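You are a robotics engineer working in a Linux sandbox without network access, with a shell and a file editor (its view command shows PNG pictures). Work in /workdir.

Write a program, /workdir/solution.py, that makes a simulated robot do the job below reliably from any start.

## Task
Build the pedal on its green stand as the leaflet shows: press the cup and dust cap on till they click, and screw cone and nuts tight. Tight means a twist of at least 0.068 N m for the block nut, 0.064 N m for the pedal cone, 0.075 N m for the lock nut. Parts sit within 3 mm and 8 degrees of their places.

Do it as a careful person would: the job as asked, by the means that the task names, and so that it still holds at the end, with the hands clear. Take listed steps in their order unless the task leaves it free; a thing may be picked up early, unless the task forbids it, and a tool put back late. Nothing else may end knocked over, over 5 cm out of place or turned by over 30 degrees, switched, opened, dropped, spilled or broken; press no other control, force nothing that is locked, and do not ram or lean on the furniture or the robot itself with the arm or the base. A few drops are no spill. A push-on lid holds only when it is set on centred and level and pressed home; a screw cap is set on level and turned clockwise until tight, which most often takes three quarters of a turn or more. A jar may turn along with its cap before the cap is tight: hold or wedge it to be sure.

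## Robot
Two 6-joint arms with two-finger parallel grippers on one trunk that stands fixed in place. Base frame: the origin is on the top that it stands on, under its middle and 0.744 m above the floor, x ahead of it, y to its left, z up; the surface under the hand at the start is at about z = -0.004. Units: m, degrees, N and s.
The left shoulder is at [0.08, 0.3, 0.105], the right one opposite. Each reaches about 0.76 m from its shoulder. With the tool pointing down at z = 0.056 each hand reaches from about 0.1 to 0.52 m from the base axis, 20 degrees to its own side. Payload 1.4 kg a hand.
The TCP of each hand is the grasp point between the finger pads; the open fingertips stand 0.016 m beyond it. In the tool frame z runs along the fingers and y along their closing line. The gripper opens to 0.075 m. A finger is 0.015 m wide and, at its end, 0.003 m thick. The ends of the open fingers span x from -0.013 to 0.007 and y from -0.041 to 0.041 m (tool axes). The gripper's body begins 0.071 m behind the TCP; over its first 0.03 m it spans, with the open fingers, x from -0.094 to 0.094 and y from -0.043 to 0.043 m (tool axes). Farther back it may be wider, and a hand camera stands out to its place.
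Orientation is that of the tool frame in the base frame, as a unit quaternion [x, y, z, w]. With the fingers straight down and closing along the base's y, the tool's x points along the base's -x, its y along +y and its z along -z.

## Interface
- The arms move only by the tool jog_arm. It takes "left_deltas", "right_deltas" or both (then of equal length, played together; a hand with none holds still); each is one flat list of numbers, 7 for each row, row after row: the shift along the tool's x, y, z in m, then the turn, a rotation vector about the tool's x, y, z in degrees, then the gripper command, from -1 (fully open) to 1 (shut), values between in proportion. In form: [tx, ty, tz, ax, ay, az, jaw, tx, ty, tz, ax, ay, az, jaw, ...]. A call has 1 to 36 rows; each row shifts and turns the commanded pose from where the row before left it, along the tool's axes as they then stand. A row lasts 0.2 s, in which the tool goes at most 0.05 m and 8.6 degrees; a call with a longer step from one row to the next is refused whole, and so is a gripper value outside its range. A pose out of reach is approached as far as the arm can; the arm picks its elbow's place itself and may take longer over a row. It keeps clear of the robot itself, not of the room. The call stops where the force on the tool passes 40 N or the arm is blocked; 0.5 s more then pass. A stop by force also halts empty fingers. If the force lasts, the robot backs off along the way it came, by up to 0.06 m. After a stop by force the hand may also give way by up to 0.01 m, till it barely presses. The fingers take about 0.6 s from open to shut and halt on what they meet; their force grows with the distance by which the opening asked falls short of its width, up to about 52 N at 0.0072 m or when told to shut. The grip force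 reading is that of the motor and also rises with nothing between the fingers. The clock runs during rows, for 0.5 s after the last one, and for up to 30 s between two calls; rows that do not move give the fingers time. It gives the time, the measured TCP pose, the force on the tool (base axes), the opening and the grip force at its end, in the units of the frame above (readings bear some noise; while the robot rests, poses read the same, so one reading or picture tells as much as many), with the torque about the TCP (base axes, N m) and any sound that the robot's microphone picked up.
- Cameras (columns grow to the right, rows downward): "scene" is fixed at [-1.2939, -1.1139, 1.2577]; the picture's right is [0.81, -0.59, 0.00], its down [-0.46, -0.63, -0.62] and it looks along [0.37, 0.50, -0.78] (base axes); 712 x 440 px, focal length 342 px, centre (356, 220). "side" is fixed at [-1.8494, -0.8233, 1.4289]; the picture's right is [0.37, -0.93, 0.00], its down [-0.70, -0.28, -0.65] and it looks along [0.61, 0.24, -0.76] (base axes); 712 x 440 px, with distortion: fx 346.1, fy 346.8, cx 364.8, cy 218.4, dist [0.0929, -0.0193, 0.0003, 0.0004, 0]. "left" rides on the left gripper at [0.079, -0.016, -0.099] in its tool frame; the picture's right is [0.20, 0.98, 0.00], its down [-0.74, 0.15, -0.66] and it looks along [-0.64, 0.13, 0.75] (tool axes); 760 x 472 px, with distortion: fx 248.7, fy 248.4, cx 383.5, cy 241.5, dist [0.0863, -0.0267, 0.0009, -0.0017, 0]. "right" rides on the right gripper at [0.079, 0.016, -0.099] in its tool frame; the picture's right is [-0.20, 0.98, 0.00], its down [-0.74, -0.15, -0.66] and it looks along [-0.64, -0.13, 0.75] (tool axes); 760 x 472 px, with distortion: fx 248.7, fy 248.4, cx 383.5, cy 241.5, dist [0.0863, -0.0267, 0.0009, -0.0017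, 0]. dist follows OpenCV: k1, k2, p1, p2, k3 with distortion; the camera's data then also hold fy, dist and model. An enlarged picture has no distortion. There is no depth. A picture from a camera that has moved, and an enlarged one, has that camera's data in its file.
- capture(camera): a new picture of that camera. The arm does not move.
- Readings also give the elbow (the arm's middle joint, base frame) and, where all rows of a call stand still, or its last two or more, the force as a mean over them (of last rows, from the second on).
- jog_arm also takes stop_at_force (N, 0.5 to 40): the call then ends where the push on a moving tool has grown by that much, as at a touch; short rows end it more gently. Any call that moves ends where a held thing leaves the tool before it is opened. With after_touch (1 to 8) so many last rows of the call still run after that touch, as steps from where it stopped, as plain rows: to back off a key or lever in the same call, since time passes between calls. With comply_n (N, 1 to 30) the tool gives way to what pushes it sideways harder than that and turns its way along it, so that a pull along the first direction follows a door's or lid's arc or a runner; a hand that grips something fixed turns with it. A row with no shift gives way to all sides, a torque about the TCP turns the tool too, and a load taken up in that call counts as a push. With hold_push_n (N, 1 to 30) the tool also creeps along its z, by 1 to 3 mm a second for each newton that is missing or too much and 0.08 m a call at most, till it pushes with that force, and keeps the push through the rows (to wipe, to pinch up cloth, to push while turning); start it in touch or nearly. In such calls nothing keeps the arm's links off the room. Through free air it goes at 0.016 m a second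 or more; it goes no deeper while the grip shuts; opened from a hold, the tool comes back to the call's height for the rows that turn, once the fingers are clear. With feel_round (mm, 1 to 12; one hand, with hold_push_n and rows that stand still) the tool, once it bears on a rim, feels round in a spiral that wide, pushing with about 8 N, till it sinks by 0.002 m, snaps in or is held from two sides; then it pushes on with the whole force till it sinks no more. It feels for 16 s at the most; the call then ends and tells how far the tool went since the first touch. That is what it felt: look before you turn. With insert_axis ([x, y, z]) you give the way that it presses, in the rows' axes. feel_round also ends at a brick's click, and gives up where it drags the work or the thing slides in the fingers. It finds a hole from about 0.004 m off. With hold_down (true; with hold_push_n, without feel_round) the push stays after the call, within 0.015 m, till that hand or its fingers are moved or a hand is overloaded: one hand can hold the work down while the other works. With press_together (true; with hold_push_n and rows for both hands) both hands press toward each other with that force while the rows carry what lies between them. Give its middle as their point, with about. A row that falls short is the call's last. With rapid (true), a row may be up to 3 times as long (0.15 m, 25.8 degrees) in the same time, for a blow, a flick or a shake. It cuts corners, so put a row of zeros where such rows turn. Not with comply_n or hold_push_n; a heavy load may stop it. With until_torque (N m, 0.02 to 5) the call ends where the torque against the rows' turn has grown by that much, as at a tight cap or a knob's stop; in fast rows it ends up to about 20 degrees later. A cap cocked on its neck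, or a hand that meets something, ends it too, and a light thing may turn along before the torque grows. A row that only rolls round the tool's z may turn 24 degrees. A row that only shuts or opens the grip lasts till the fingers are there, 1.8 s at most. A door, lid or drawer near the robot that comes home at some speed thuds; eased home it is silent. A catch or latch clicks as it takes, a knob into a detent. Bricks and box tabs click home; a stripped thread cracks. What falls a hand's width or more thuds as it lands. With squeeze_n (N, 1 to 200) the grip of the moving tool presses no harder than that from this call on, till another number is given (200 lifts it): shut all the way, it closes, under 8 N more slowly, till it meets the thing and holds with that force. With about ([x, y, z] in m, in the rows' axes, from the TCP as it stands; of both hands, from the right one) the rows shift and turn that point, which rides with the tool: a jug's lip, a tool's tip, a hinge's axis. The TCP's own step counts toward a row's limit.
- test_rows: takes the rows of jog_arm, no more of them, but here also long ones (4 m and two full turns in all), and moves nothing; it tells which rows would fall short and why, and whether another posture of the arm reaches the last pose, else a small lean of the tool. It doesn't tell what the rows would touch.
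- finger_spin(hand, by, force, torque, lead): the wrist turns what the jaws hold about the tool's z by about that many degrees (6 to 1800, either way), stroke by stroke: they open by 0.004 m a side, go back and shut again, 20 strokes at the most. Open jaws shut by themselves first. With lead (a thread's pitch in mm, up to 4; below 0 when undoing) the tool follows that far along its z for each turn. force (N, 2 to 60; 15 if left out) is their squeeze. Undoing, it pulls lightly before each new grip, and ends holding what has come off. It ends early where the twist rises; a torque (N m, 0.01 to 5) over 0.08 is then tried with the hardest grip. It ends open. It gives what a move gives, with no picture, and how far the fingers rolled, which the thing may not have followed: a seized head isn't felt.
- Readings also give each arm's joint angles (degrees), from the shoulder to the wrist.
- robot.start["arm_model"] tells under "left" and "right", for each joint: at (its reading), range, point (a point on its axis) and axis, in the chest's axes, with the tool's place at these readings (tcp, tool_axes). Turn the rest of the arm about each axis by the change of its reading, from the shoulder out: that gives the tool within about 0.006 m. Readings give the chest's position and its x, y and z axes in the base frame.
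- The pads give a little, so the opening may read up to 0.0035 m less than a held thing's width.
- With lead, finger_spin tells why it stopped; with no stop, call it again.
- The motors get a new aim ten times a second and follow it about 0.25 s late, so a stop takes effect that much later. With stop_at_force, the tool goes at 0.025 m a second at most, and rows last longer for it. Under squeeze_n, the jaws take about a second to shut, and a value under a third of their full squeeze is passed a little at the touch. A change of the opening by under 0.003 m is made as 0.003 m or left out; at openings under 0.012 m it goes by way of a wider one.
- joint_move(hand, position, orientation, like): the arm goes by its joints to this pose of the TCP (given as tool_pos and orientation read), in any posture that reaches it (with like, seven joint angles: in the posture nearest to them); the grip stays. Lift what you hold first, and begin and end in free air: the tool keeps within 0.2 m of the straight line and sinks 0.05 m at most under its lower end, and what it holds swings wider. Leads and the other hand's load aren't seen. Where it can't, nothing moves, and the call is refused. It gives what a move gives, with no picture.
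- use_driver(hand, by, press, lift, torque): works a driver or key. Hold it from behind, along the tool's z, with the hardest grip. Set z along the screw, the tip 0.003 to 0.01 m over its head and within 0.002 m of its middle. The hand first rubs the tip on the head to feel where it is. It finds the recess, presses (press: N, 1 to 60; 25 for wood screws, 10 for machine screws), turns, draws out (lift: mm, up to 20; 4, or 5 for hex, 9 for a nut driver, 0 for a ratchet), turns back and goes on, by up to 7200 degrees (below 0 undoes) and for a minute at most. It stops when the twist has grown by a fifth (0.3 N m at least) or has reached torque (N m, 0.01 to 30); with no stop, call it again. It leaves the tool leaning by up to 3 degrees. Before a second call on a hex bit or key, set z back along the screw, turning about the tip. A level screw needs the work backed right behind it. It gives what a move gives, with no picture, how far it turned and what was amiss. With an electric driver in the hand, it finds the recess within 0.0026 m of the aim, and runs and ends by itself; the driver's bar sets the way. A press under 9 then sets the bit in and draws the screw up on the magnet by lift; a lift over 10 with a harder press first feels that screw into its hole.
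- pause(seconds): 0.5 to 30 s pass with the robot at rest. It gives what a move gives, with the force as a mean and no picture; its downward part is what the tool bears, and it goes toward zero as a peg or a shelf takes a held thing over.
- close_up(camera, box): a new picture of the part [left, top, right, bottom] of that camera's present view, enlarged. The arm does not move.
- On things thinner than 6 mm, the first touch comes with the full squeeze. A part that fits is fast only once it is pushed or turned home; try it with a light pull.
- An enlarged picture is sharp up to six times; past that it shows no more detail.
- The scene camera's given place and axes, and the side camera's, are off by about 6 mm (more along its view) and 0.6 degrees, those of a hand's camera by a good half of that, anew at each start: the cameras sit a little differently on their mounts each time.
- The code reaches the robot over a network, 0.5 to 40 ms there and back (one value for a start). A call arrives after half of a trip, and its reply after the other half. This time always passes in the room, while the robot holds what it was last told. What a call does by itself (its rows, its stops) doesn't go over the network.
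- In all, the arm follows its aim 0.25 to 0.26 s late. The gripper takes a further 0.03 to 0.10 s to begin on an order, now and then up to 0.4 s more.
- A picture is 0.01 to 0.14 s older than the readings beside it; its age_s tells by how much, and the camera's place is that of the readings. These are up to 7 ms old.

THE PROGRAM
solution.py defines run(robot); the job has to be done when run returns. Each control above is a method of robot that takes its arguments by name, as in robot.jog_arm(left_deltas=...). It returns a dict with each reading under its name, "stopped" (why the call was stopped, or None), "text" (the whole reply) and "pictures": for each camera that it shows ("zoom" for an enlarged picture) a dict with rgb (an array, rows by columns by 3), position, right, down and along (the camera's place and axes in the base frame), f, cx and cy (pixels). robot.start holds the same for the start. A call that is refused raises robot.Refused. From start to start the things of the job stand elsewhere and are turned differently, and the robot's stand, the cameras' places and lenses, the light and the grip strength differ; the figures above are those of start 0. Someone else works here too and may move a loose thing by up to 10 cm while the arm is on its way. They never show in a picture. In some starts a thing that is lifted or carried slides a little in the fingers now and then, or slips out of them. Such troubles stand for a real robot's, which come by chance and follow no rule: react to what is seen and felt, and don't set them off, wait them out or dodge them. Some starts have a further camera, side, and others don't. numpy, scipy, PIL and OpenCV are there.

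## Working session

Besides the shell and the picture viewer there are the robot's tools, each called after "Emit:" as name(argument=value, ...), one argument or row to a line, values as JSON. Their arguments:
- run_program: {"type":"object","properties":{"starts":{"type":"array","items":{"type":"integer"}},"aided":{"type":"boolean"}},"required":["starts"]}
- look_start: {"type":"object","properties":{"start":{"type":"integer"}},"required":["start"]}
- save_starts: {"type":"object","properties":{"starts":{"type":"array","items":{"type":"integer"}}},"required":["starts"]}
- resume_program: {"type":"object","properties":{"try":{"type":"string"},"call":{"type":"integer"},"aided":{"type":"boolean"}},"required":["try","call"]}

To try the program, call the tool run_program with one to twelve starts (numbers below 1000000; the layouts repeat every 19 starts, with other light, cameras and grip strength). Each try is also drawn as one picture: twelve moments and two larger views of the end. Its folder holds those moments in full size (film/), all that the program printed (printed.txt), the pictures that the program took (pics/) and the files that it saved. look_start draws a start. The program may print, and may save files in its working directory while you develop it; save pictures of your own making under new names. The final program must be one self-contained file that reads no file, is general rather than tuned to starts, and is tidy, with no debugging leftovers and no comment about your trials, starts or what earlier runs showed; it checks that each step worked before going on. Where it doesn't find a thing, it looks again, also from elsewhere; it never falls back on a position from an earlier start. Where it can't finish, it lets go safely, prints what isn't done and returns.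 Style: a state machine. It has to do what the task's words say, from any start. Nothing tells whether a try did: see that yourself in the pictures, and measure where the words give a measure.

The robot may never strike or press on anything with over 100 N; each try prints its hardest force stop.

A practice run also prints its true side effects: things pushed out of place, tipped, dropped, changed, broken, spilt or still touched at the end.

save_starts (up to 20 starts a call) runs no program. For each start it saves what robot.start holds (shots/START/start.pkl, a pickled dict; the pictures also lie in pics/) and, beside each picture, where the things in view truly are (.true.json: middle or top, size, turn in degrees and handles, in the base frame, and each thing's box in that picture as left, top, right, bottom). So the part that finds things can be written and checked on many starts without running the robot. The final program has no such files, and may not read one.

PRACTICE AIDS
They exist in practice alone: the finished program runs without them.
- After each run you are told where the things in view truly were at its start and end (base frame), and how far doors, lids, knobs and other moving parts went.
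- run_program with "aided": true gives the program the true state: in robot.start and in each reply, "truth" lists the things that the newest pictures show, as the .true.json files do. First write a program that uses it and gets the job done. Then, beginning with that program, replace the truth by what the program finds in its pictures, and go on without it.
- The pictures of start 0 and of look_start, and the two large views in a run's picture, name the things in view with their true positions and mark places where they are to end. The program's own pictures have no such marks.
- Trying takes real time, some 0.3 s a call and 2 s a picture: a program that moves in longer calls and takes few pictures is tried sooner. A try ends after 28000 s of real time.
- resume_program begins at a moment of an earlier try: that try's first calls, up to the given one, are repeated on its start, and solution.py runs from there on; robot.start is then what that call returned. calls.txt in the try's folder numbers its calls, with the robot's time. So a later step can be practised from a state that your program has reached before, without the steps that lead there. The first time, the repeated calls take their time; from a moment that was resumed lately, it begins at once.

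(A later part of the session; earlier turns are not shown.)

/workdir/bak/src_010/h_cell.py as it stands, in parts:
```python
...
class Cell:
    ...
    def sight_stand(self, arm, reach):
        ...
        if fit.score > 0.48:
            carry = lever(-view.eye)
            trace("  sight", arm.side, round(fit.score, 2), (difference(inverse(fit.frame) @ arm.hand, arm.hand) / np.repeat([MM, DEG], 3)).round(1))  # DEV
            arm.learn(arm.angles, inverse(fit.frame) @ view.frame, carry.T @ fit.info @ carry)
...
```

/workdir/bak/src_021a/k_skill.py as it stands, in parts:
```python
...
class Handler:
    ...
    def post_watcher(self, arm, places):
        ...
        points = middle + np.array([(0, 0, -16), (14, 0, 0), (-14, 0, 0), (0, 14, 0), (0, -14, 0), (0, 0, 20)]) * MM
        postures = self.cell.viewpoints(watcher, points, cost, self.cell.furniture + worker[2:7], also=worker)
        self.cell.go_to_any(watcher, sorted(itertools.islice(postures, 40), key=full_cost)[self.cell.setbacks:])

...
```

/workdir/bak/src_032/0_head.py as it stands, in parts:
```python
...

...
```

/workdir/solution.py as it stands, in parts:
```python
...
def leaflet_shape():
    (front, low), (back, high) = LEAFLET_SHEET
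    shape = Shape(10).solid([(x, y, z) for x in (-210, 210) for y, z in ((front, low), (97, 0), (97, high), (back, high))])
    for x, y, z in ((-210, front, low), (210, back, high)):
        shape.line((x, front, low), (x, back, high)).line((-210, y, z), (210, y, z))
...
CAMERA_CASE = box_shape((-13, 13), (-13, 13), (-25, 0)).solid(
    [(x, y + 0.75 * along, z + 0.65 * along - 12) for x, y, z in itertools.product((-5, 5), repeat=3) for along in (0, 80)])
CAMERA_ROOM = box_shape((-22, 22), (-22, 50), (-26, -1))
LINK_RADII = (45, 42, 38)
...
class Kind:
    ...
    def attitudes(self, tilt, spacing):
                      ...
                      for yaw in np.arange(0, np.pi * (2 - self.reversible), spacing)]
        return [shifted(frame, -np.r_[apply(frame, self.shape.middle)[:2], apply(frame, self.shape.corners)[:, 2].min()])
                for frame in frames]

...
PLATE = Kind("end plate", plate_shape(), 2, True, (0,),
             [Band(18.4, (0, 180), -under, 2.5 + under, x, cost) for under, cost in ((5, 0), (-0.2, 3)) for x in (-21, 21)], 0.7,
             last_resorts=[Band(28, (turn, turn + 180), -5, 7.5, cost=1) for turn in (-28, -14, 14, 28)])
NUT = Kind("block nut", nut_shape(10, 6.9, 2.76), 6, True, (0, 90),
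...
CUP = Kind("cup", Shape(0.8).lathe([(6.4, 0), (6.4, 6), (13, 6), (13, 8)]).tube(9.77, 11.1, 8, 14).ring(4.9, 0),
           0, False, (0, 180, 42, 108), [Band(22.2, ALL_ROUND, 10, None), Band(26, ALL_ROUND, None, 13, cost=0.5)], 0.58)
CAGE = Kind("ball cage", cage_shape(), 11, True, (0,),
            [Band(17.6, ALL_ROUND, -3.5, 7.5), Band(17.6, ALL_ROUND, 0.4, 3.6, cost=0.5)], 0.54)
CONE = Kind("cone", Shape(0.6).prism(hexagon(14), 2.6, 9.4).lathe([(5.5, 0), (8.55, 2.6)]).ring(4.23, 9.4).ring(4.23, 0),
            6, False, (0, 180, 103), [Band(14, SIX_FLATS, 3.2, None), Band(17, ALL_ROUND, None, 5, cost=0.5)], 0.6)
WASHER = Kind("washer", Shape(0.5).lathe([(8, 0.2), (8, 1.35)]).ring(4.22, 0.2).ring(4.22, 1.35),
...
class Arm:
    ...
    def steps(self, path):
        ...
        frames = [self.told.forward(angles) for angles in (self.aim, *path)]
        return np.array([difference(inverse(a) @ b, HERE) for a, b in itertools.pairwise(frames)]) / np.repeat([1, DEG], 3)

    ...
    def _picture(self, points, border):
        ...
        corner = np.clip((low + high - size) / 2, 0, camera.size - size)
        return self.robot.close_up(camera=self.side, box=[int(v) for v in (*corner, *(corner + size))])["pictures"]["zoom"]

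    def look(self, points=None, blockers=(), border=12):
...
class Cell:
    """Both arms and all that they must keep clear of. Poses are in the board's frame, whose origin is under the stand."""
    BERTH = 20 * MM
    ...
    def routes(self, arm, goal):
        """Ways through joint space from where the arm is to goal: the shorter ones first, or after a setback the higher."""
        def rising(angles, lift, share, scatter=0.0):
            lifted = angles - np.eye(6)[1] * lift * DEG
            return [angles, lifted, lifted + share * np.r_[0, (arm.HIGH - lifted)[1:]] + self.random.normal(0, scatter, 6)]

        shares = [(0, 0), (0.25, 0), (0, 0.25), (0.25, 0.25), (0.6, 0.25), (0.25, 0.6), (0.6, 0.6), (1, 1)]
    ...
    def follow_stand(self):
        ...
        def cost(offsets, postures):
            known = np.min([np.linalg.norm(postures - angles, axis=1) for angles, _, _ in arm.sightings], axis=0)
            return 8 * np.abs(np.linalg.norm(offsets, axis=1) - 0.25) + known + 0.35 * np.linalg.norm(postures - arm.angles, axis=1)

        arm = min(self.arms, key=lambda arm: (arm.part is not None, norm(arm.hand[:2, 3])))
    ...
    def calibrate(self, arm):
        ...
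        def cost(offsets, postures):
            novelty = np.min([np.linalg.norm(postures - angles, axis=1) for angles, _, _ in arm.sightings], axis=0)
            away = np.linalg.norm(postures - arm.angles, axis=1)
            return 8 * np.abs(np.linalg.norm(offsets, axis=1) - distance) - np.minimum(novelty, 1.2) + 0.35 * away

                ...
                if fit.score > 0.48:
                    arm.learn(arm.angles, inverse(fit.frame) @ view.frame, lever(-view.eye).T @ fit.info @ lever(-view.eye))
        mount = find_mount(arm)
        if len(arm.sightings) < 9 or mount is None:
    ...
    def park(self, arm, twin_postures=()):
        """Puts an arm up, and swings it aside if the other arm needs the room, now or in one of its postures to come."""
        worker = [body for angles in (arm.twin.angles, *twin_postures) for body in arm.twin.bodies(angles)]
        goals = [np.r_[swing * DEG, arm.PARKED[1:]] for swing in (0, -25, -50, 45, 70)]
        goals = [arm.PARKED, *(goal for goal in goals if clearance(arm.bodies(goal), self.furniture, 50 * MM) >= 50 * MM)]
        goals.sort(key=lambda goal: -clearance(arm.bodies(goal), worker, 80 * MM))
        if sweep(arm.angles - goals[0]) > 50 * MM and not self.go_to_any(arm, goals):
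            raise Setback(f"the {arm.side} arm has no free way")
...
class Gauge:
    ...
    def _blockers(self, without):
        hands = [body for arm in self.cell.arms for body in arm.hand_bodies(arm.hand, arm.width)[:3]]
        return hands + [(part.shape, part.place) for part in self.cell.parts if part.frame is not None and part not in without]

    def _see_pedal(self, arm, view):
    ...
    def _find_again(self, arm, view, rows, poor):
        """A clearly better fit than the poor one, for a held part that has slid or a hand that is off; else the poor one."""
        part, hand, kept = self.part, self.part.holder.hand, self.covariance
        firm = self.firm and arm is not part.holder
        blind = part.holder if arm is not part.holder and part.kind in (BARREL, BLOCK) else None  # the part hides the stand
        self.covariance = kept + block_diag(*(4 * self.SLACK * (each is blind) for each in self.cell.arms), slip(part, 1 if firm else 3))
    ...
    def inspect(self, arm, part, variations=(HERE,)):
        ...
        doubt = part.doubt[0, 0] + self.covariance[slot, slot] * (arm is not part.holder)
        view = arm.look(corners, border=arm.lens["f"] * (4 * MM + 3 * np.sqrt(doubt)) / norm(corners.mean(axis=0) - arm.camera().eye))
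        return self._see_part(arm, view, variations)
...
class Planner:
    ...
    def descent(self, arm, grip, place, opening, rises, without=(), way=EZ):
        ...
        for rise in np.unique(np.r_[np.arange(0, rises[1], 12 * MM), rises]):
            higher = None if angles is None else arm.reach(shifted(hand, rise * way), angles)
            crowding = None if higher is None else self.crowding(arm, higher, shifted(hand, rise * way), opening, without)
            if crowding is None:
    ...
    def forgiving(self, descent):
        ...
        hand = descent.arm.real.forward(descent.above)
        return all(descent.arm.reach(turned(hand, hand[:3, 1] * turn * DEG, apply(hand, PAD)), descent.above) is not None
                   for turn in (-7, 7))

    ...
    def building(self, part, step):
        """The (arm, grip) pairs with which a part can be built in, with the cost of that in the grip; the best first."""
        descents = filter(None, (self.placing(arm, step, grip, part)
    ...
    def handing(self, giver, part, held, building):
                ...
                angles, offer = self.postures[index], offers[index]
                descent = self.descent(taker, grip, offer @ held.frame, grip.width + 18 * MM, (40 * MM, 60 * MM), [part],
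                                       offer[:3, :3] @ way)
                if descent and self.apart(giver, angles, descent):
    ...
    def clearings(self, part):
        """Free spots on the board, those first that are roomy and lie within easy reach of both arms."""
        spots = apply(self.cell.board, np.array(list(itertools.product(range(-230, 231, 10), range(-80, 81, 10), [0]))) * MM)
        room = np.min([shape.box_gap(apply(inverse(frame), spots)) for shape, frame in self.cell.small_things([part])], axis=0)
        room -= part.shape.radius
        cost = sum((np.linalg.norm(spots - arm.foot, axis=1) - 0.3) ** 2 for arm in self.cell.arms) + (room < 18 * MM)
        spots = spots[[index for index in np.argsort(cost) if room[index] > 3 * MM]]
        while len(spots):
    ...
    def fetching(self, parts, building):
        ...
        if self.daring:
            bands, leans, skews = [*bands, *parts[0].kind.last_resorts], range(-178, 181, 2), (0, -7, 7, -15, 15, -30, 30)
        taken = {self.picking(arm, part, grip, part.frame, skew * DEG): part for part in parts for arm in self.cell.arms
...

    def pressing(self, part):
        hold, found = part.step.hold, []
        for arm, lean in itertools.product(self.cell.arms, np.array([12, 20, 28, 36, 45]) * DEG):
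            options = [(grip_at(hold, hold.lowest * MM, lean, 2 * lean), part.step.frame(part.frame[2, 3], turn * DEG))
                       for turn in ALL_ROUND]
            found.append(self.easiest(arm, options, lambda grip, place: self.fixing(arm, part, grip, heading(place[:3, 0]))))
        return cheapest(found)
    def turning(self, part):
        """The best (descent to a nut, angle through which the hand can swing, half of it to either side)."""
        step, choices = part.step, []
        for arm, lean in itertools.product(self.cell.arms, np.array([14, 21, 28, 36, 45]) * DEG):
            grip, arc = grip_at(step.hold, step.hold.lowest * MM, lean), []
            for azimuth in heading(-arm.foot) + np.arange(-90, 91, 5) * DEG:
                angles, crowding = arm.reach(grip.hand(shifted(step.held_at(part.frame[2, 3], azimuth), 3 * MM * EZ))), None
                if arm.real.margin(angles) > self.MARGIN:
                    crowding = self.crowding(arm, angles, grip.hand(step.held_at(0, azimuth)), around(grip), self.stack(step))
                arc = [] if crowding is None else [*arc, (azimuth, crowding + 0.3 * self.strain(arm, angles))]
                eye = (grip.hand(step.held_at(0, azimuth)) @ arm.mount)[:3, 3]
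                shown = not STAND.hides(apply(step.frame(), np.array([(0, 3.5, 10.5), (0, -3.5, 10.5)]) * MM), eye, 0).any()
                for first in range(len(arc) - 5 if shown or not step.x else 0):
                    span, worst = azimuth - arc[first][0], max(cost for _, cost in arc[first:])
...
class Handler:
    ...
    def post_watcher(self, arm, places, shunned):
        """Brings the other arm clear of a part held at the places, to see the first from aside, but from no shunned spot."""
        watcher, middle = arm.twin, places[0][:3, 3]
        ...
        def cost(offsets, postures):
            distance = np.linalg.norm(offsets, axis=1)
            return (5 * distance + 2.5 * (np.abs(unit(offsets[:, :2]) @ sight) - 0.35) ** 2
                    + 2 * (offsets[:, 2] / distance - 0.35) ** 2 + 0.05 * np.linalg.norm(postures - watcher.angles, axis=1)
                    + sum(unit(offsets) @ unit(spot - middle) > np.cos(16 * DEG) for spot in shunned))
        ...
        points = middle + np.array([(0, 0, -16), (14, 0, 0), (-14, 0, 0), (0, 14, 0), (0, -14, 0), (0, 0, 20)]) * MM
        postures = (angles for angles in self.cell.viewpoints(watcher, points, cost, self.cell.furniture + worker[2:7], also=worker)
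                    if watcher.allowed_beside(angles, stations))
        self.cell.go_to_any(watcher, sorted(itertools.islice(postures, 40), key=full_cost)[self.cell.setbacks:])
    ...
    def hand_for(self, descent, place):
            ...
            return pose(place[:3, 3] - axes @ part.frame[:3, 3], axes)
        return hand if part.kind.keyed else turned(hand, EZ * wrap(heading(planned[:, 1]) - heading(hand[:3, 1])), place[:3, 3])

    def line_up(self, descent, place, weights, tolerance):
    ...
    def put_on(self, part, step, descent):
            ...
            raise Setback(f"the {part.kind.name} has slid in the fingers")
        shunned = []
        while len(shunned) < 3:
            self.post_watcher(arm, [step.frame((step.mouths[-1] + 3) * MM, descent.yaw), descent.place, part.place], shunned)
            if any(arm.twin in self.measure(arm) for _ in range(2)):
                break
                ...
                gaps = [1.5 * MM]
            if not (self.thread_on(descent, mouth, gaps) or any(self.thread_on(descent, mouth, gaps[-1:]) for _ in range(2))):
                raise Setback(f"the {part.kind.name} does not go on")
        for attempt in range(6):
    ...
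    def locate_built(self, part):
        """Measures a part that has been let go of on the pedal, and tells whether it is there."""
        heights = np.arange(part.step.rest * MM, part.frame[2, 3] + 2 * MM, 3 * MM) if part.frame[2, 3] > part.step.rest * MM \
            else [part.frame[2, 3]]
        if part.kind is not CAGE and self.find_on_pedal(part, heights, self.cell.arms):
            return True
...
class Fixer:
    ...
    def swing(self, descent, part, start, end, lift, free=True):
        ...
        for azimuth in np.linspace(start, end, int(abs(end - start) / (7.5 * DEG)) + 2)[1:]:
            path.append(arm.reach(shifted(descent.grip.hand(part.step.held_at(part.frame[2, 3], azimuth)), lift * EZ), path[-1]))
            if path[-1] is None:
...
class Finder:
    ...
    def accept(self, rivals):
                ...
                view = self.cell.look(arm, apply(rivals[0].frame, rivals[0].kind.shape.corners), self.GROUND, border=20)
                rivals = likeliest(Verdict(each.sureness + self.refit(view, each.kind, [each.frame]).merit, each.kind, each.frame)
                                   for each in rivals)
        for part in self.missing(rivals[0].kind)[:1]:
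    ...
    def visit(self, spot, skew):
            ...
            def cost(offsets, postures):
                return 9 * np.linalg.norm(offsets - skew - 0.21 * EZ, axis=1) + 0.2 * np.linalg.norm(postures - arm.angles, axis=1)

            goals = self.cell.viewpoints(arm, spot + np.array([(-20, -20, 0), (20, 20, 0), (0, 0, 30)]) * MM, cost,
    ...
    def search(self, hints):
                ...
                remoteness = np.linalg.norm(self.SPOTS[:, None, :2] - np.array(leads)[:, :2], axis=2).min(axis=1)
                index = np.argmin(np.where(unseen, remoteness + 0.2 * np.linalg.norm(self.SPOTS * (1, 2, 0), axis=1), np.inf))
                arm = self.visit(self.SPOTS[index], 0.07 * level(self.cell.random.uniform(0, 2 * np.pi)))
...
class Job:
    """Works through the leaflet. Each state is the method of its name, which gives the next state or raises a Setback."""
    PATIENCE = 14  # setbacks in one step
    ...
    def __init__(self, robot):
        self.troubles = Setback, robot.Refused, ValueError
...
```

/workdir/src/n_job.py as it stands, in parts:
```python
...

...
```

```bash
cd /workdir/dev; cat > /tmp/e.py <<'E'
from ed import *
sub('c_kit','''    shape = Shape(10).solid([(x, y, z) for x in (-210, 210) for y, z in ((front, low), (97, 0), (97, high), (back, high))])
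''','''    profile = (front, low), (97, 0), (97, high), (back, high)
    shape = Shape(10).solid([(x, y, z) for x in (-210, 210) for y, z in profile])
''')
sub('c_kit','''z + 0.65 * along - 12) for x, y, z in''','''z + 0.65 * along - 12)
     for x, y, z in''')
sub('c_kit','''        return [shifted(frame, -np.r_[apply(frame, self.shape.middle)[:2], apply(frame, self.shape.corners)[:, 2].min()])
                for frame in frames]''','''        middle, corners = self.shape.middle, self.shape.corners
        return [shifted(frame, -np.r_[apply(frame, middle)[:2], apply(frame, corners)[:, 2].min()]) for frame in frames]''')
sub('c_kit','''x, cost) for under, cost in ((5, 0), (-0.2, 3)) for x in (-21, 21)], 0.7,''','''x, cost)
              for under, cost in ((5, 0), (-0.2, 3)) for x in (-21, 21)], 0.7,''')
sub('c_kit','''(0, 180, 42, 108), [Band(22.2, ALL_ROUND, 10, None), Band(26, ALL_ROUND, None, 13, cost=0.5)],
           0.58)''','''(0, 180, 42, 108),
           [Band(22.2, ALL_ROUND, 10, None), Band(26, ALL_ROUND, None, 13, cost=0.5)], 0.58)''')
sub('c_kit','''CONE = Kind("cone", Shape''','''CONE = Kind("cone",
            Shape''')
sub('f_arm','''        return np.array([difference(inverse(a) @ b, HERE) for a, b in itertools.pairwise(frames)]) / np.repeat([1, DEG], 3)''','''        twists = [difference(inverse(a) @ b, HERE) for a, b in itertools.pairwise(frames)]
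        return np.array(twists) / np.repeat([1, DEG], 3)''')
sub('f_arm','''        return self.robot.close_up(camera=self.side,
                                   box=[int(v) for v in (*corner, *(corner + size))])["pictures"]["zoom"]''','''        box = [int(v) for v in (*corner, *(corner + size))]
        return self.robot.close_up(camera=self.side, box=box)["pictures"]["zoom"]''')
sub('h_cell',"Poses are in the board's frame, whose origin is under the stand.","Poses are in a frame whose origin is under the stand.")
sub('h_cell',"Ways through joint space from where the arm is to goal:","Ways through joint space to goal:")
sub('h_cell','''            return [angles, lifted,
                    lifted + share * np.r_[0, (arm.HIGH - lifted)[1:]] + self.random.normal(0, scatter, 6)]''','''            raised = lifted + share * np.r_[0, (arm.HIGH - lifted)[1:]]
            return [angles, lifted, raised + self.random.normal(0, scatter, 6)]''')
sub('h_cell','''            return 8 * np.abs(np.linalg.norm(offsets, axis=1)
                              - 0.25) + known + 0.35 * np.linalg.norm(postures - arm.angles, axis=1)''','''            away = np.linalg.norm(postures - arm.angles, axis=1)
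            return 8 * np.abs(np.linalg.norm(offsets, axis=1) - 0.25) + known + 0.35 * away''')
sub('h_cell','''                    arm.learn(arm.angles, inverse(fit.frame) @ view.frame,
                              lever(-view.eye).T @ fit.info @ lever(-view.eye))''','''                    carry = lever(-view.eye)
                    arm.learn(arm.angles, inverse(fit.frame) @ view.frame, carry.T @ fit.info @ carry)''')
sub('h_cell',"now or in one of its postures to come.","now or in a posture to come.")
sub('h_cell','''        goals = [arm.PARKED,
                 *(goal for goal in goals if clearance(arm.bodies(goal), self.furniture, 50 * MM) >= 50 * MM)]
        goals.sort(key=lambda goal: -clearance(arm.bodies(goal), worker, 80 * MM))''','''        goals = [goal for goal in goals if clearance(arm.bodies(goal), self.furniture, 50 * MM) >= 50 * MM]
        goals = sorted([arm.PARKED, *goals], key=lambda goal: -clearance(arm.bodies(goal), worker, 80 * MM))''')
sub('i_gauge','''        return hands + [(part.shape, part.place)
                        for part in self.cell.parts if part.frame is not None and part not in without]''','''        parts = [part for part in self.cell.parts if part.frame is not None and part not in without]
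        return hands + [(part.shape, part.place) for part in parts]''')
sub('i_gauge',"A clearly better fit than the poor one, for a held part that has slid or a hand that is off; else the poor one.","A clearly better fit, for a held part that has slid or a hand that is off; else the poor one.")
sub('i_gauge',"else None  # the part hides the stand","else None  # these hide the stand")
sub('i_gauge','''        view = arm.look(corners, border=arm.lens["f"] * (4 * MM + 3 * np.sqrt(doubt)) / norm(corners.mean(axis=0) - arm.camera().eye))''','''        distance = norm(corners.mean(axis=0) - arm.camera().eye)
        view = arm.look(corners, border=arm.lens["f"] * (4 * MM + 3 * np.sqrt(doubt)) / distance)''')
sub('j_plan','''            higher = None if angles is None else arm.reach(shifted(hand, rise * way), angles)
            crowding = None if higher is None else self.crowding(arm, higher, shifted(hand, rise * way), opening, without)''','''            raised = shifted(hand, rise * way)
            higher = None if angles is None else arm.reach(raised, angles)
            crowding = None if higher is None else self.crowding(arm, higher, raised, opening, without)''')
sub('j_plan','''        return all(descent.arm.reach(turned(hand, hand[:3, 1] * turn * DEG, apply(hand, PAD)), descent.above) is not None
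                   for turn in (-7, 7))''','''        pivoted = [turned(hand, hand[:3, 1] * turn * DEG, apply(hand, PAD)) for turn in (-7, 7)]
        return all(descent.arm.reach(each, descent.above) is not None for each in pivoted)''')
sub('j_plan',"The (arm, grip) pairs with which a part can be built in, with the cost of that in the grip; the best first.","The (arm, grip) pairs that can build a part in, with the cost of that in the grip; the best first.")
sub('j_plan','''(40 * MM, 60 * MM), [part],
                                       offer[:3, :3] @ way)''','''(40 * MM, 60 * MM),
                                       [part], offer[:3, :3] @ way)''')
sub('j_plan','''        spots = apply(self.cell.board,
                      np.array(list(itertools.product(range(-230, 231, 10), range(-80, 81, 10), [0]))) * MM)
        room = np.min([shape.box_gap(apply(inverse(frame), spots)) for shape, frame in self.cell.small_things([part])],
                      axis=0)
        room -= part.shape.radius''','''        grid = np.array(list(itertools.product(range(-230, 231, 10), range(-80, 81, 10), [0]))) * MM
        spots, things = apply(self.cell.board, grid), self.cell.small_things([part])
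        room = np.min([shape.box_gap(apply(inverse(frame), spots)) for shape, frame in things], axis=0)
        room -= part.shape.radius''')
sub('j_plan','''            bands, leans, skews = [*bands, *parts[0].kind.last_resorts], range(-178, 181, 2), (0, -7, 7, -15, 15, -30, 30)''','''            bands = [*bands, *parts[0].kind.last_resorts]
            leans, skews = range(-178, 181, 2), (0, -7, 7, -15, 15, -30, 30)''')
sub('j_plan','''    def pressing(self, part):
''','''    def pressing(self, part):
        def work_out(grip, place):
            return self.fixing(arm, part, grip, heading(place[:3, 0]))

''')
sub('j_plan','''lambda grip, place: self.fixing(arm, part, grip, heading(place[:3, 0]))))''','''work_out))''')
sub('j_plan','''                angles, crowding = arm.reach(grip.hand(shifted(step.held_at(part.frame[2, 3], azimuth), 3 * MM * EZ))), None
''','''                angles = arm.reach(grip.hand(shifted(step.held_at(part.frame[2, 3], azimuth), 3 * MM * EZ)))
                lowest, crowding = grip.hand(step.held_at(0, azimuth)), None
''')
sub('j_plan','''self.crowding(arm, angles, grip.hand(step.held_at(0, azimuth)), around(grip),
                                             self.stack(step))''','''self.crowding(arm, angles, lowest, around(grip), self.stack(step))''')
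sub('j_plan','''                eye = (grip.hand(step.held_at(0, azimuth)) @ arm.mount)[:3, 3]
                shown = not STAND.hides(apply(step.frame(), np.array([(0, 3.5, 10.5), (0, -3.5, 10.5)]) * MM), eye,
                                        0).any()''','''                shown = not STAND.hides(flanks, (lowest @ arm.mount)[:3, 3], 0).any()''')
sub('j_plan','''        step, choices = part.step, []
''','''        step, choices = part.step, []
        flanks = apply(step.frame(), np.array([(0, 3.5, 10.5), (0, -3.5, 10.5)]) * MM)
''')
sub('k_skill',"Brings the other arm clear of a part held at the places, to see the first from aside, but from no shunned spot.","Brings the other arm to see a part at the first of its places from aside, but from no shunned spot.")
sub('k_skill','''            distance = np.linalg.norm(offsets, axis=1)
            return (5''','''            distance, away = np.linalg.norm(offsets, axis=1), np.linalg.norm(postures - watcher.angles, axis=1)
            return (5''')
sub('k_skill','''** 2 + 0.05 * np.linalg.norm(postures - watcher.angles, axis=1)''','''** 2 + 0.05 * away''')
sub('k_skill','''        postures = (angles for angles in self.cell.viewpoints(watcher, points, cost, self.cell.furniture + worker[2:7], also=worker)
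                    if watcher.allowed_beside(angles, stations))''','''        postures = self.cell.viewpoints(watcher, points, cost, self.cell.furniture + worker[2:7], also=worker)
        postures = (angles for angles in postures if watcher.allowed_beside(angles, stations))''')
sub('k_skill','''        return hand if part.kind.keyed else turned(hand, EZ * wrap(heading(planned[:, 1]) - heading(hand[:3, 1])),
                                                   place[:3, 3])''','''        if part.kind.keyed:
            return hand
        return turned(hand, EZ * wrap(heading(planned[:, 1]) - heading(hand[:3, 1])), place[:3, 3])''')
sub('k_skill','''        shunned = []
''','''        entrance, shunned = step.frame((step.mouths[-1] + 3) * MM, descent.yaw), []
''')
sub('k_skill','''[step.frame((step.mouths[-1] + 3) * MM, descent.yaw), descent.place, part.place],
                              shunned)''','''[entrance, descent.place, part.place], shunned)''')
sub('k_skill','''            if not (self.thread_on(descent, mouth, gaps)
                    or any(self.thread_on(descent, mouth, gaps[-1:]) for _ in range(2))):''','''            if not any(self.thread_on(descent, mouth, stages) for stages in (gaps, gaps[-1:], gaps[-1:])):''')
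sub('k_skill','''        heights = np.arange(part.step.rest * MM, part.frame[2, 3] + 2 * MM,
                            3 * MM) if part.frame[2, 3] > part.step.rest * MM \\
            else [part.frame[2, 3]]''','''        rest, released = part.step.rest * MM, part.frame[2, 3]
        heights = np.arange(rest, released + 2 * MM, 3 * MM) if released > rest else [released]''')
sub('l_fix','''            path.append(arm.reach(shifted(descent.grip.hand(part.step.held_at(part.frame[2, 3], azimuth)), lift * EZ), path[-1]))''','''            hand = descent.grip.hand(part.step.held_at(part.frame[2, 3], azimuth))
            path.append(arm.reach(shifted(hand, lift * EZ), path[-1]))''')
sub('m_search','''                rivals = likeliest(Verdict(each.sureness + self.refit(view, each.kind, [each.frame]).merit, each.kind, each.frame)
                                   for each in rivals)''','''                for rival in rivals:
                    rival.sureness += self.refit(view, rival.kind, [rival.frame]).merit
                rivals = likeliest(rivals)''')
sub('m_search','''                return 9 * np.linalg.norm(offsets - skew - 0.21 * EZ,
                                          axis=1) + 0.2 * np.linalg.norm(postures - arm.angles, axis=1)''','''                away = np.linalg.norm(postures - arm.angles, axis=1)
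                return 9 * np.linalg.norm(offsets - skew - 0.21 * EZ, axis=1) + 0.2 * away''')
sub('m_search','''                index = np.argmin(np.where(unseen, remoteness + 0.2 * np.linalg.norm(self.SPOTS * (1, 2, 0), axis=1), np.inf))''','''                remoteness += 0.2 * np.linalg.norm(self.SPOTS * (1, 2, 0), axis=1)
                index = np.argmin(np.where(unseen, remoteness, np.inf))''')
sub('n_job',"Works through the leaflet. Each state is the method of its name, which gives the next state or raises a Setback.","Works through the leaflet. Each state is the method of its name: it gives the next state or raises a Setback.")
sub('n_job','''        descent = None if meeting else self.planner.setting_down(arm, part, held, building) or self.planner.setting_down(arm, part, held)''','''        descent = None
        if not meeting:
            descent = self.planner.setting_down(arm, part, held, building) or self.planner.setting_down(arm, part, held)''')
sub('n_job',"Setback, robot.Refused, ValueError","Setback, robot.Refused, ValueError, cv2.error")
E
PYTHONPATH=.:$PYTHONPATH python3 /tmp/e.py; cd ..; python3 dev/build.py; awk '{ if (length($0) > 120) print NR": "$0 }' solution.py; grep -n "# DEV" src/*.py | cut -c1-170 | head -50
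```

```text
src/a_geom.py:111:def trace(*a):  # DEV
src/a_geom.py:112:    with open("log.txt", "a") as f: print(*a, file=f)  # DEV
src/f_arm.py:120:        text = self.robot.test_rows(**{self.side + "_deltas": rows})["text"]  # DEV
src/f_arm.py:121:        if "every row" not in text: trace("  !! test_rows", text[-200:], path[-1] / DEG)  # DEV
src/f_arm.py:122:        return "would meet" not in text  # DEV
src/f_arm.py:168:                trace("  short", self.aim / DEG, self.angles / DEG)  # DEV
src/f_arm.py:276:            trace("   crept", (apply(self.told.forward(self.angles), self.told_eye) - picture["position"]) / MM)  # DEV
src/g_find.py:92:        trace("  mount", opening, round(fit.score, 2), (fit.frame[:3, 3] / MM).round(2))  # DEV
src/h_cell.py:207:        trace("  sight", view.n, arm.side, round(fit.score, 2), (difference(inverse(fit.frame) @ arm.hand, arm.hand) / np.repeat([MM, DEG], 3)).round(1)
src/h_cell.py:226:            trace("  stand moved", fit.score, difference(moved, HERE) / np.repeat([MM, DEG], 3))  # DEV
src/i_gauge.py:70:        self.told = "%.2f/%d %s" % (fit.score, fit.count, "" if fit.info is None else (carry @ difference(fit.frame, fit.expected) / MM).round(1))  # DE
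src/i_gauge.py:92:        trace("   pedal", view.n, arm.side, self.told)  # DEV
src/i_gauge.py:107:        trace("   part ", view.n, arm.side, self.told)  # DEV
src/i_gauge.py:130:        trace("   slid?", view.n, arm.side, self.told)  # DEV
src/i_gauge.py:164:        trace("  at", part.place[:3, 3] / MM, "lean", part.place[:2, 2] / DEG, "yaw", round(heading(part.place[:3, 0]) / DEG, 1), "in hand", part.frame
src/k_skill.py:67:        trace("  grasp", arm.side, difference(frame, grip.frame) / np.repeat([MM, DEG], 3), "width", arm.width, grip.width, arm.reply[arm.side + "_grip_
src/k_skill.py:80:        seen = self.gauge.inspect(arm, part)  # DEV
src/k_skill.py:81:        trace("  hold", seen, arm.width, part.frame[:3, 3] / MM, part.frame[:3, 2].round(3)); return  # DEV
src/k_skill.py:186:            trace("  entering")  # DEV
src/k_skill.py:219:            trace("  REPOST")  # DEV
src/k_skill.py:228:            trace("  entered True")  # DEV
src/k_skill.py:275:        trace("  released")  # DEV
src/l_fix.py:68:            trace("  shut", round(azimuth / DEG), arm.width, arm.reply[arm.side + "_grip_force"], "LIFTED" if lift else "")  # DEV
src/l_fix.py:88:            trace("  turned", round(end / DEG), arm.width, arm.reply[arm.side + "_grip_force"], twists[-1])  # DEV
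src/l_fix.py:100:        trace("  turning", arm.side, "lean", np.arccos(-descent.grip.frame[2, 2]) / DEG, high / DEG, span / DEG)  # DEV
src/l_fix.py:133:        trace("  pressing", arm.side, "lean", np.arccos(-descent.grip.frame[2, 2]) / DEG, descent.yaw / DEG)  # DEV
src/l_fix.py:153:            trace("  push", force, moved / MM, arm.reply[arm.side + "_wrist_force"], arm.width, stopped)  # DEV
src/m_search.py:60:                trace("  again", view.n, [(r.kind.name, r.frame[2, 2].round(1).item(), round(r.sureness, 2)) for r in rivals])  # DEV
src/m_search.py:63:            trace("  FOUND", part.kind.name, apply(part.frame, part.shape.middle) / MM, part.frame[:3, 2].round(2))  # DEV
src/m_search.py:132:                    self.told.append((sure, "%s%d %.2f (m%.2f e%.2f f%.2f o%.2f)" % (kind.name, tilt, sure, fit.merit, explained, filled, self.oddity(
src/m_search.py:146:                trace("  peg", view.n, kind.name, [round(fit.merit, 2) for fit in fits], (fits[0].frame[:3, 3] - frame[:3, 3]) / MM)  # DEV
src/m_search.py:164:            self.told = []  # DEV
src/m_search.py:166:            trace("  patch", view.n, (spot / MM).round(), [t for _, t in sorted(self.told)[:-3:-1]])  # DEV
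src/m_search.py:209:                trace("  visit", self.SPOTS[index], arm and arm.side, unseen.sum())  # DEV
src/n_job.py:39:        state = getattr(self, "first", state)  # DEV
src/n_job.py:42:                watch(self, state)  # DEV
src/n_job.py:45:                watch(self, state, trouble)  # DEV
src/n_job.py:190:def watch(*a): pass  # DEV
```

```bash
cd /workdir; head -20 dev/sim.py | cut -c1-200; tail -22 dev/sim.py | cut -c1-220
```

```text
"""stand-in robot: sim.py N [seed] [trouble] -> runs solution.py (built with rec) in /tmp/sim_N"""
from fake import *
from scipy.spatial import ConvexHull
COL={BARREL:(200,205,215),BLOCK:(48,45,45),PLATE:(205,205,210),NUT:(215,200,90),CUP:(190,195,205),CAGE:(215,215,225),CONE:(60,60,66),WASHER:(200,95,60),LOCK_NUT:(200,205,215),CAP:(200,205,215)}
HOLES={BARREL:[(6.63,0,0),(6.63,80,0)],BLOCK:[(2.86,0,0),(2.86,80,0)],PLATE:[(r,z,x) for r,x in((2.9,-26),(6.85,0),(2.9,26)) for z in(.15,2.35)],NUT:[(2.76,0,0),(2.76,6.9,0)],CUP:[(4.9,0,0)],CAGE:[(4.
_F={}
def faces(shape):
    if id(shape) not in _F:
        out=[]
        for h in shape.pieces:
            for eq in np.unique(h.equations.round(5),axis=0):
                P=h.points[np.abs(h.points@eq[:3]+eq[3])<3e-5]
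                if len(P)<3: continue
                L=(P-P.mean(0))@upright(eq[:3]); out.append((P[np.argsort(np.arctan2(L[:,1],L[:,0]))],eq[:3],1))
        for k,H in HOLES.items():
            if k.shape is shape:
                for r,z,x in H:
                    s=1 if z*MM>shape.middle[2] else -1
                    out.append((np.array([r*level(a)+(x,0,z+.05*s) for a in np.arange(24)*np.pi/12])*MM,EZ*s,.35))
        _F[id(shape)]=out,np.array([f[0][0] for f in out]),np.array([f[1] for f in out])
            B+=[(sh,F,(52,48,46)) for sh,F in a.hand_bodies(a.hand,a.width)[:3+(j!=k)]+(a.link_bodies(a.angles) if j!=k else [])]
        return B
    def picture(s,k,im,name,**lens):
        a=s.A[k]; C=a.told.forward(a.angles)@a.mount0; s.n+=1
        im=np.clip(cv2.GaussianBlur(im,(0,0),.7)+s.noise,0,255).astype(np.uint8); cv2.imwrite('pics/%04d.jpg'%s.n,im[:,:,::-1])
        return dict(text='',stopped=None,pictures={name:dict(rgb=im,position=C[:3,3],right=C[:3,0],down=C[:3,1],along=C[:3,2],**lens)})
    def capture(s,camera):
        a=s.A[camera]; L=a.lens
        if s.maps is None:
            r=Camera(L,HERE).rays(np.stack(np.meshgrid(np.arange(760.),np.arange(472.)),-1).reshape(-1,2)); s.maps=(r[:,:2]/r[:,2:]*400+(640,420)).reshape(472,760,2).astype(np.float32)
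        im=cv2.remap(cv2.GaussianBlur(render(s.scene(camera),a.hand@a.mount,400,640,420,1280,840),(0,0),.6),s.maps,None,cv2.INTER_LINEAR)
        return s.picture(camera,im,camera,**{q:L[q] for q in('f','fy','cx','cy','dist')})
    def close_up(s,camera,box):
        a=s.A[camera]; L=a.lens; z=760/(box[2]-box[0]); f,cx,cy=L['f']*z,(L['cx']-box[0])*z,(L['cy']-box[1])*z
        if not(0<=box[0]<box[2]<=760 and 0<=box[1]<box[3]<=472): raise s.Refused('box')
        return s.picture(camera,render(s.scene(camera),a.hand@a.mount,f,cx-.5,cy-.5,760,472),'zoom',f=f,cx=cx,cy=cy)
GREEN=Shape(9).prism(rectangle(54.75,39.75),2.5,18.65).lathe([(16.05,18.6),(16.05,34.15)]).prism(rectangle(4.95,11.75,29),18.6,52.65).prism(rectangle(4.95,11.75,-29),18.6,52.65)
if __name__=='__main__':
    n,seed,trouble=([int(x) for x in sys.argv[1:]]+[0,0])[:3]; d=f'/workdir/runs/sim{n}'; os.system(f'rm -rf {d}; mkdir -p {d}/pics'); os.chdir(d)
    import importlib.util
    spec=importlib.util.spec_from_file_location('solution','/workdir/solution.py'); m=sys.modules['solution']=importlib.util.module_from_spec(spec); spec.loader.exec_module(m)
    s=Sim(n,seed,trouble); t=time.time(); m.run(s); print('clock',s.clock,'wall',time.time()-t,[(t.kind.name,round(t.F[2,3]/MM,1),t.fast or t.tight) for t in s.things])
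```

Emit:
save_starts(
  starts=[234,235],
)

```text
shots/234: start.pkl, pics/000_scene.true.json, pics/000_right.true.json, pics/000_left.true.json, pics/000_side.true.json
shots/235: start.pkl, pics/000_scene.true.json, pics/000_right.true.json, pics/000_left.true.json, pics/000_side.true.json
```

```bash
cd /workdir; python3 dev/build.py; rm -rf bak/src_034; cp -r src bak/src_034; cd dev; export OMP_NUM_THREADS=1 OPENBLAS_NUM_THREADS=1; (timeout 570 python3 sim.py 209 1 0 > /tmp/s209.txt 2>&1 &  timeout 570 python3 sim.py 204 2 1 > /tmp/s204.txt 2>&1; wait); tail -n 20 /tmp/s209.txt /tmp/s204.txt | cut -c1-200
```

```text
==> /tmp/s209.txt <==
The barrel is in place.
The tread block is in place.
The tread block is in place.
The end plate is in place.
The block nut is in place.
The block nut is in place.
The cup is in place.
The ball cage is in place.
The cone is in place.
The washer is in place.
The lock nut is in place.
PICK: the dust cap is not where it was
The dust cap is in place.
The pedal is built.
clock 1971.7000000002272 wall 345.5183277130127 [('barrel', np.float64(55.5), False), ('tread block', np.float64(55.5), False), ('tread block', np.float64(55.5), False), ('end plate', np.float64(135.5

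==> /tmp/s204.txt <==
The barrel is in place.
The tread block is in place.
PICK: no arm can take the tread block
The tread block is in place.
The end plate is in place.
The block nut is in place.
The block nut is in place.
PICK: the cup is not where it was
PUT_ON: the left arm was stopped: the held thing left the tool
The cup is in place.
The ball cage is in place.
The cone is in place.
The washer is in place.
The lock nut is in place.
PICK: the dust cap is not where it was
The dust cap is in place.
The pedal is built.
clock 2127.300000000192 wall 548.2399232387543 [('barrel', np.float64(55.5), False), ('tread block', np.float64(55.5), False), ('tread block', np.float64(55.5), False), ('end plate', np.float64(135.5)
```

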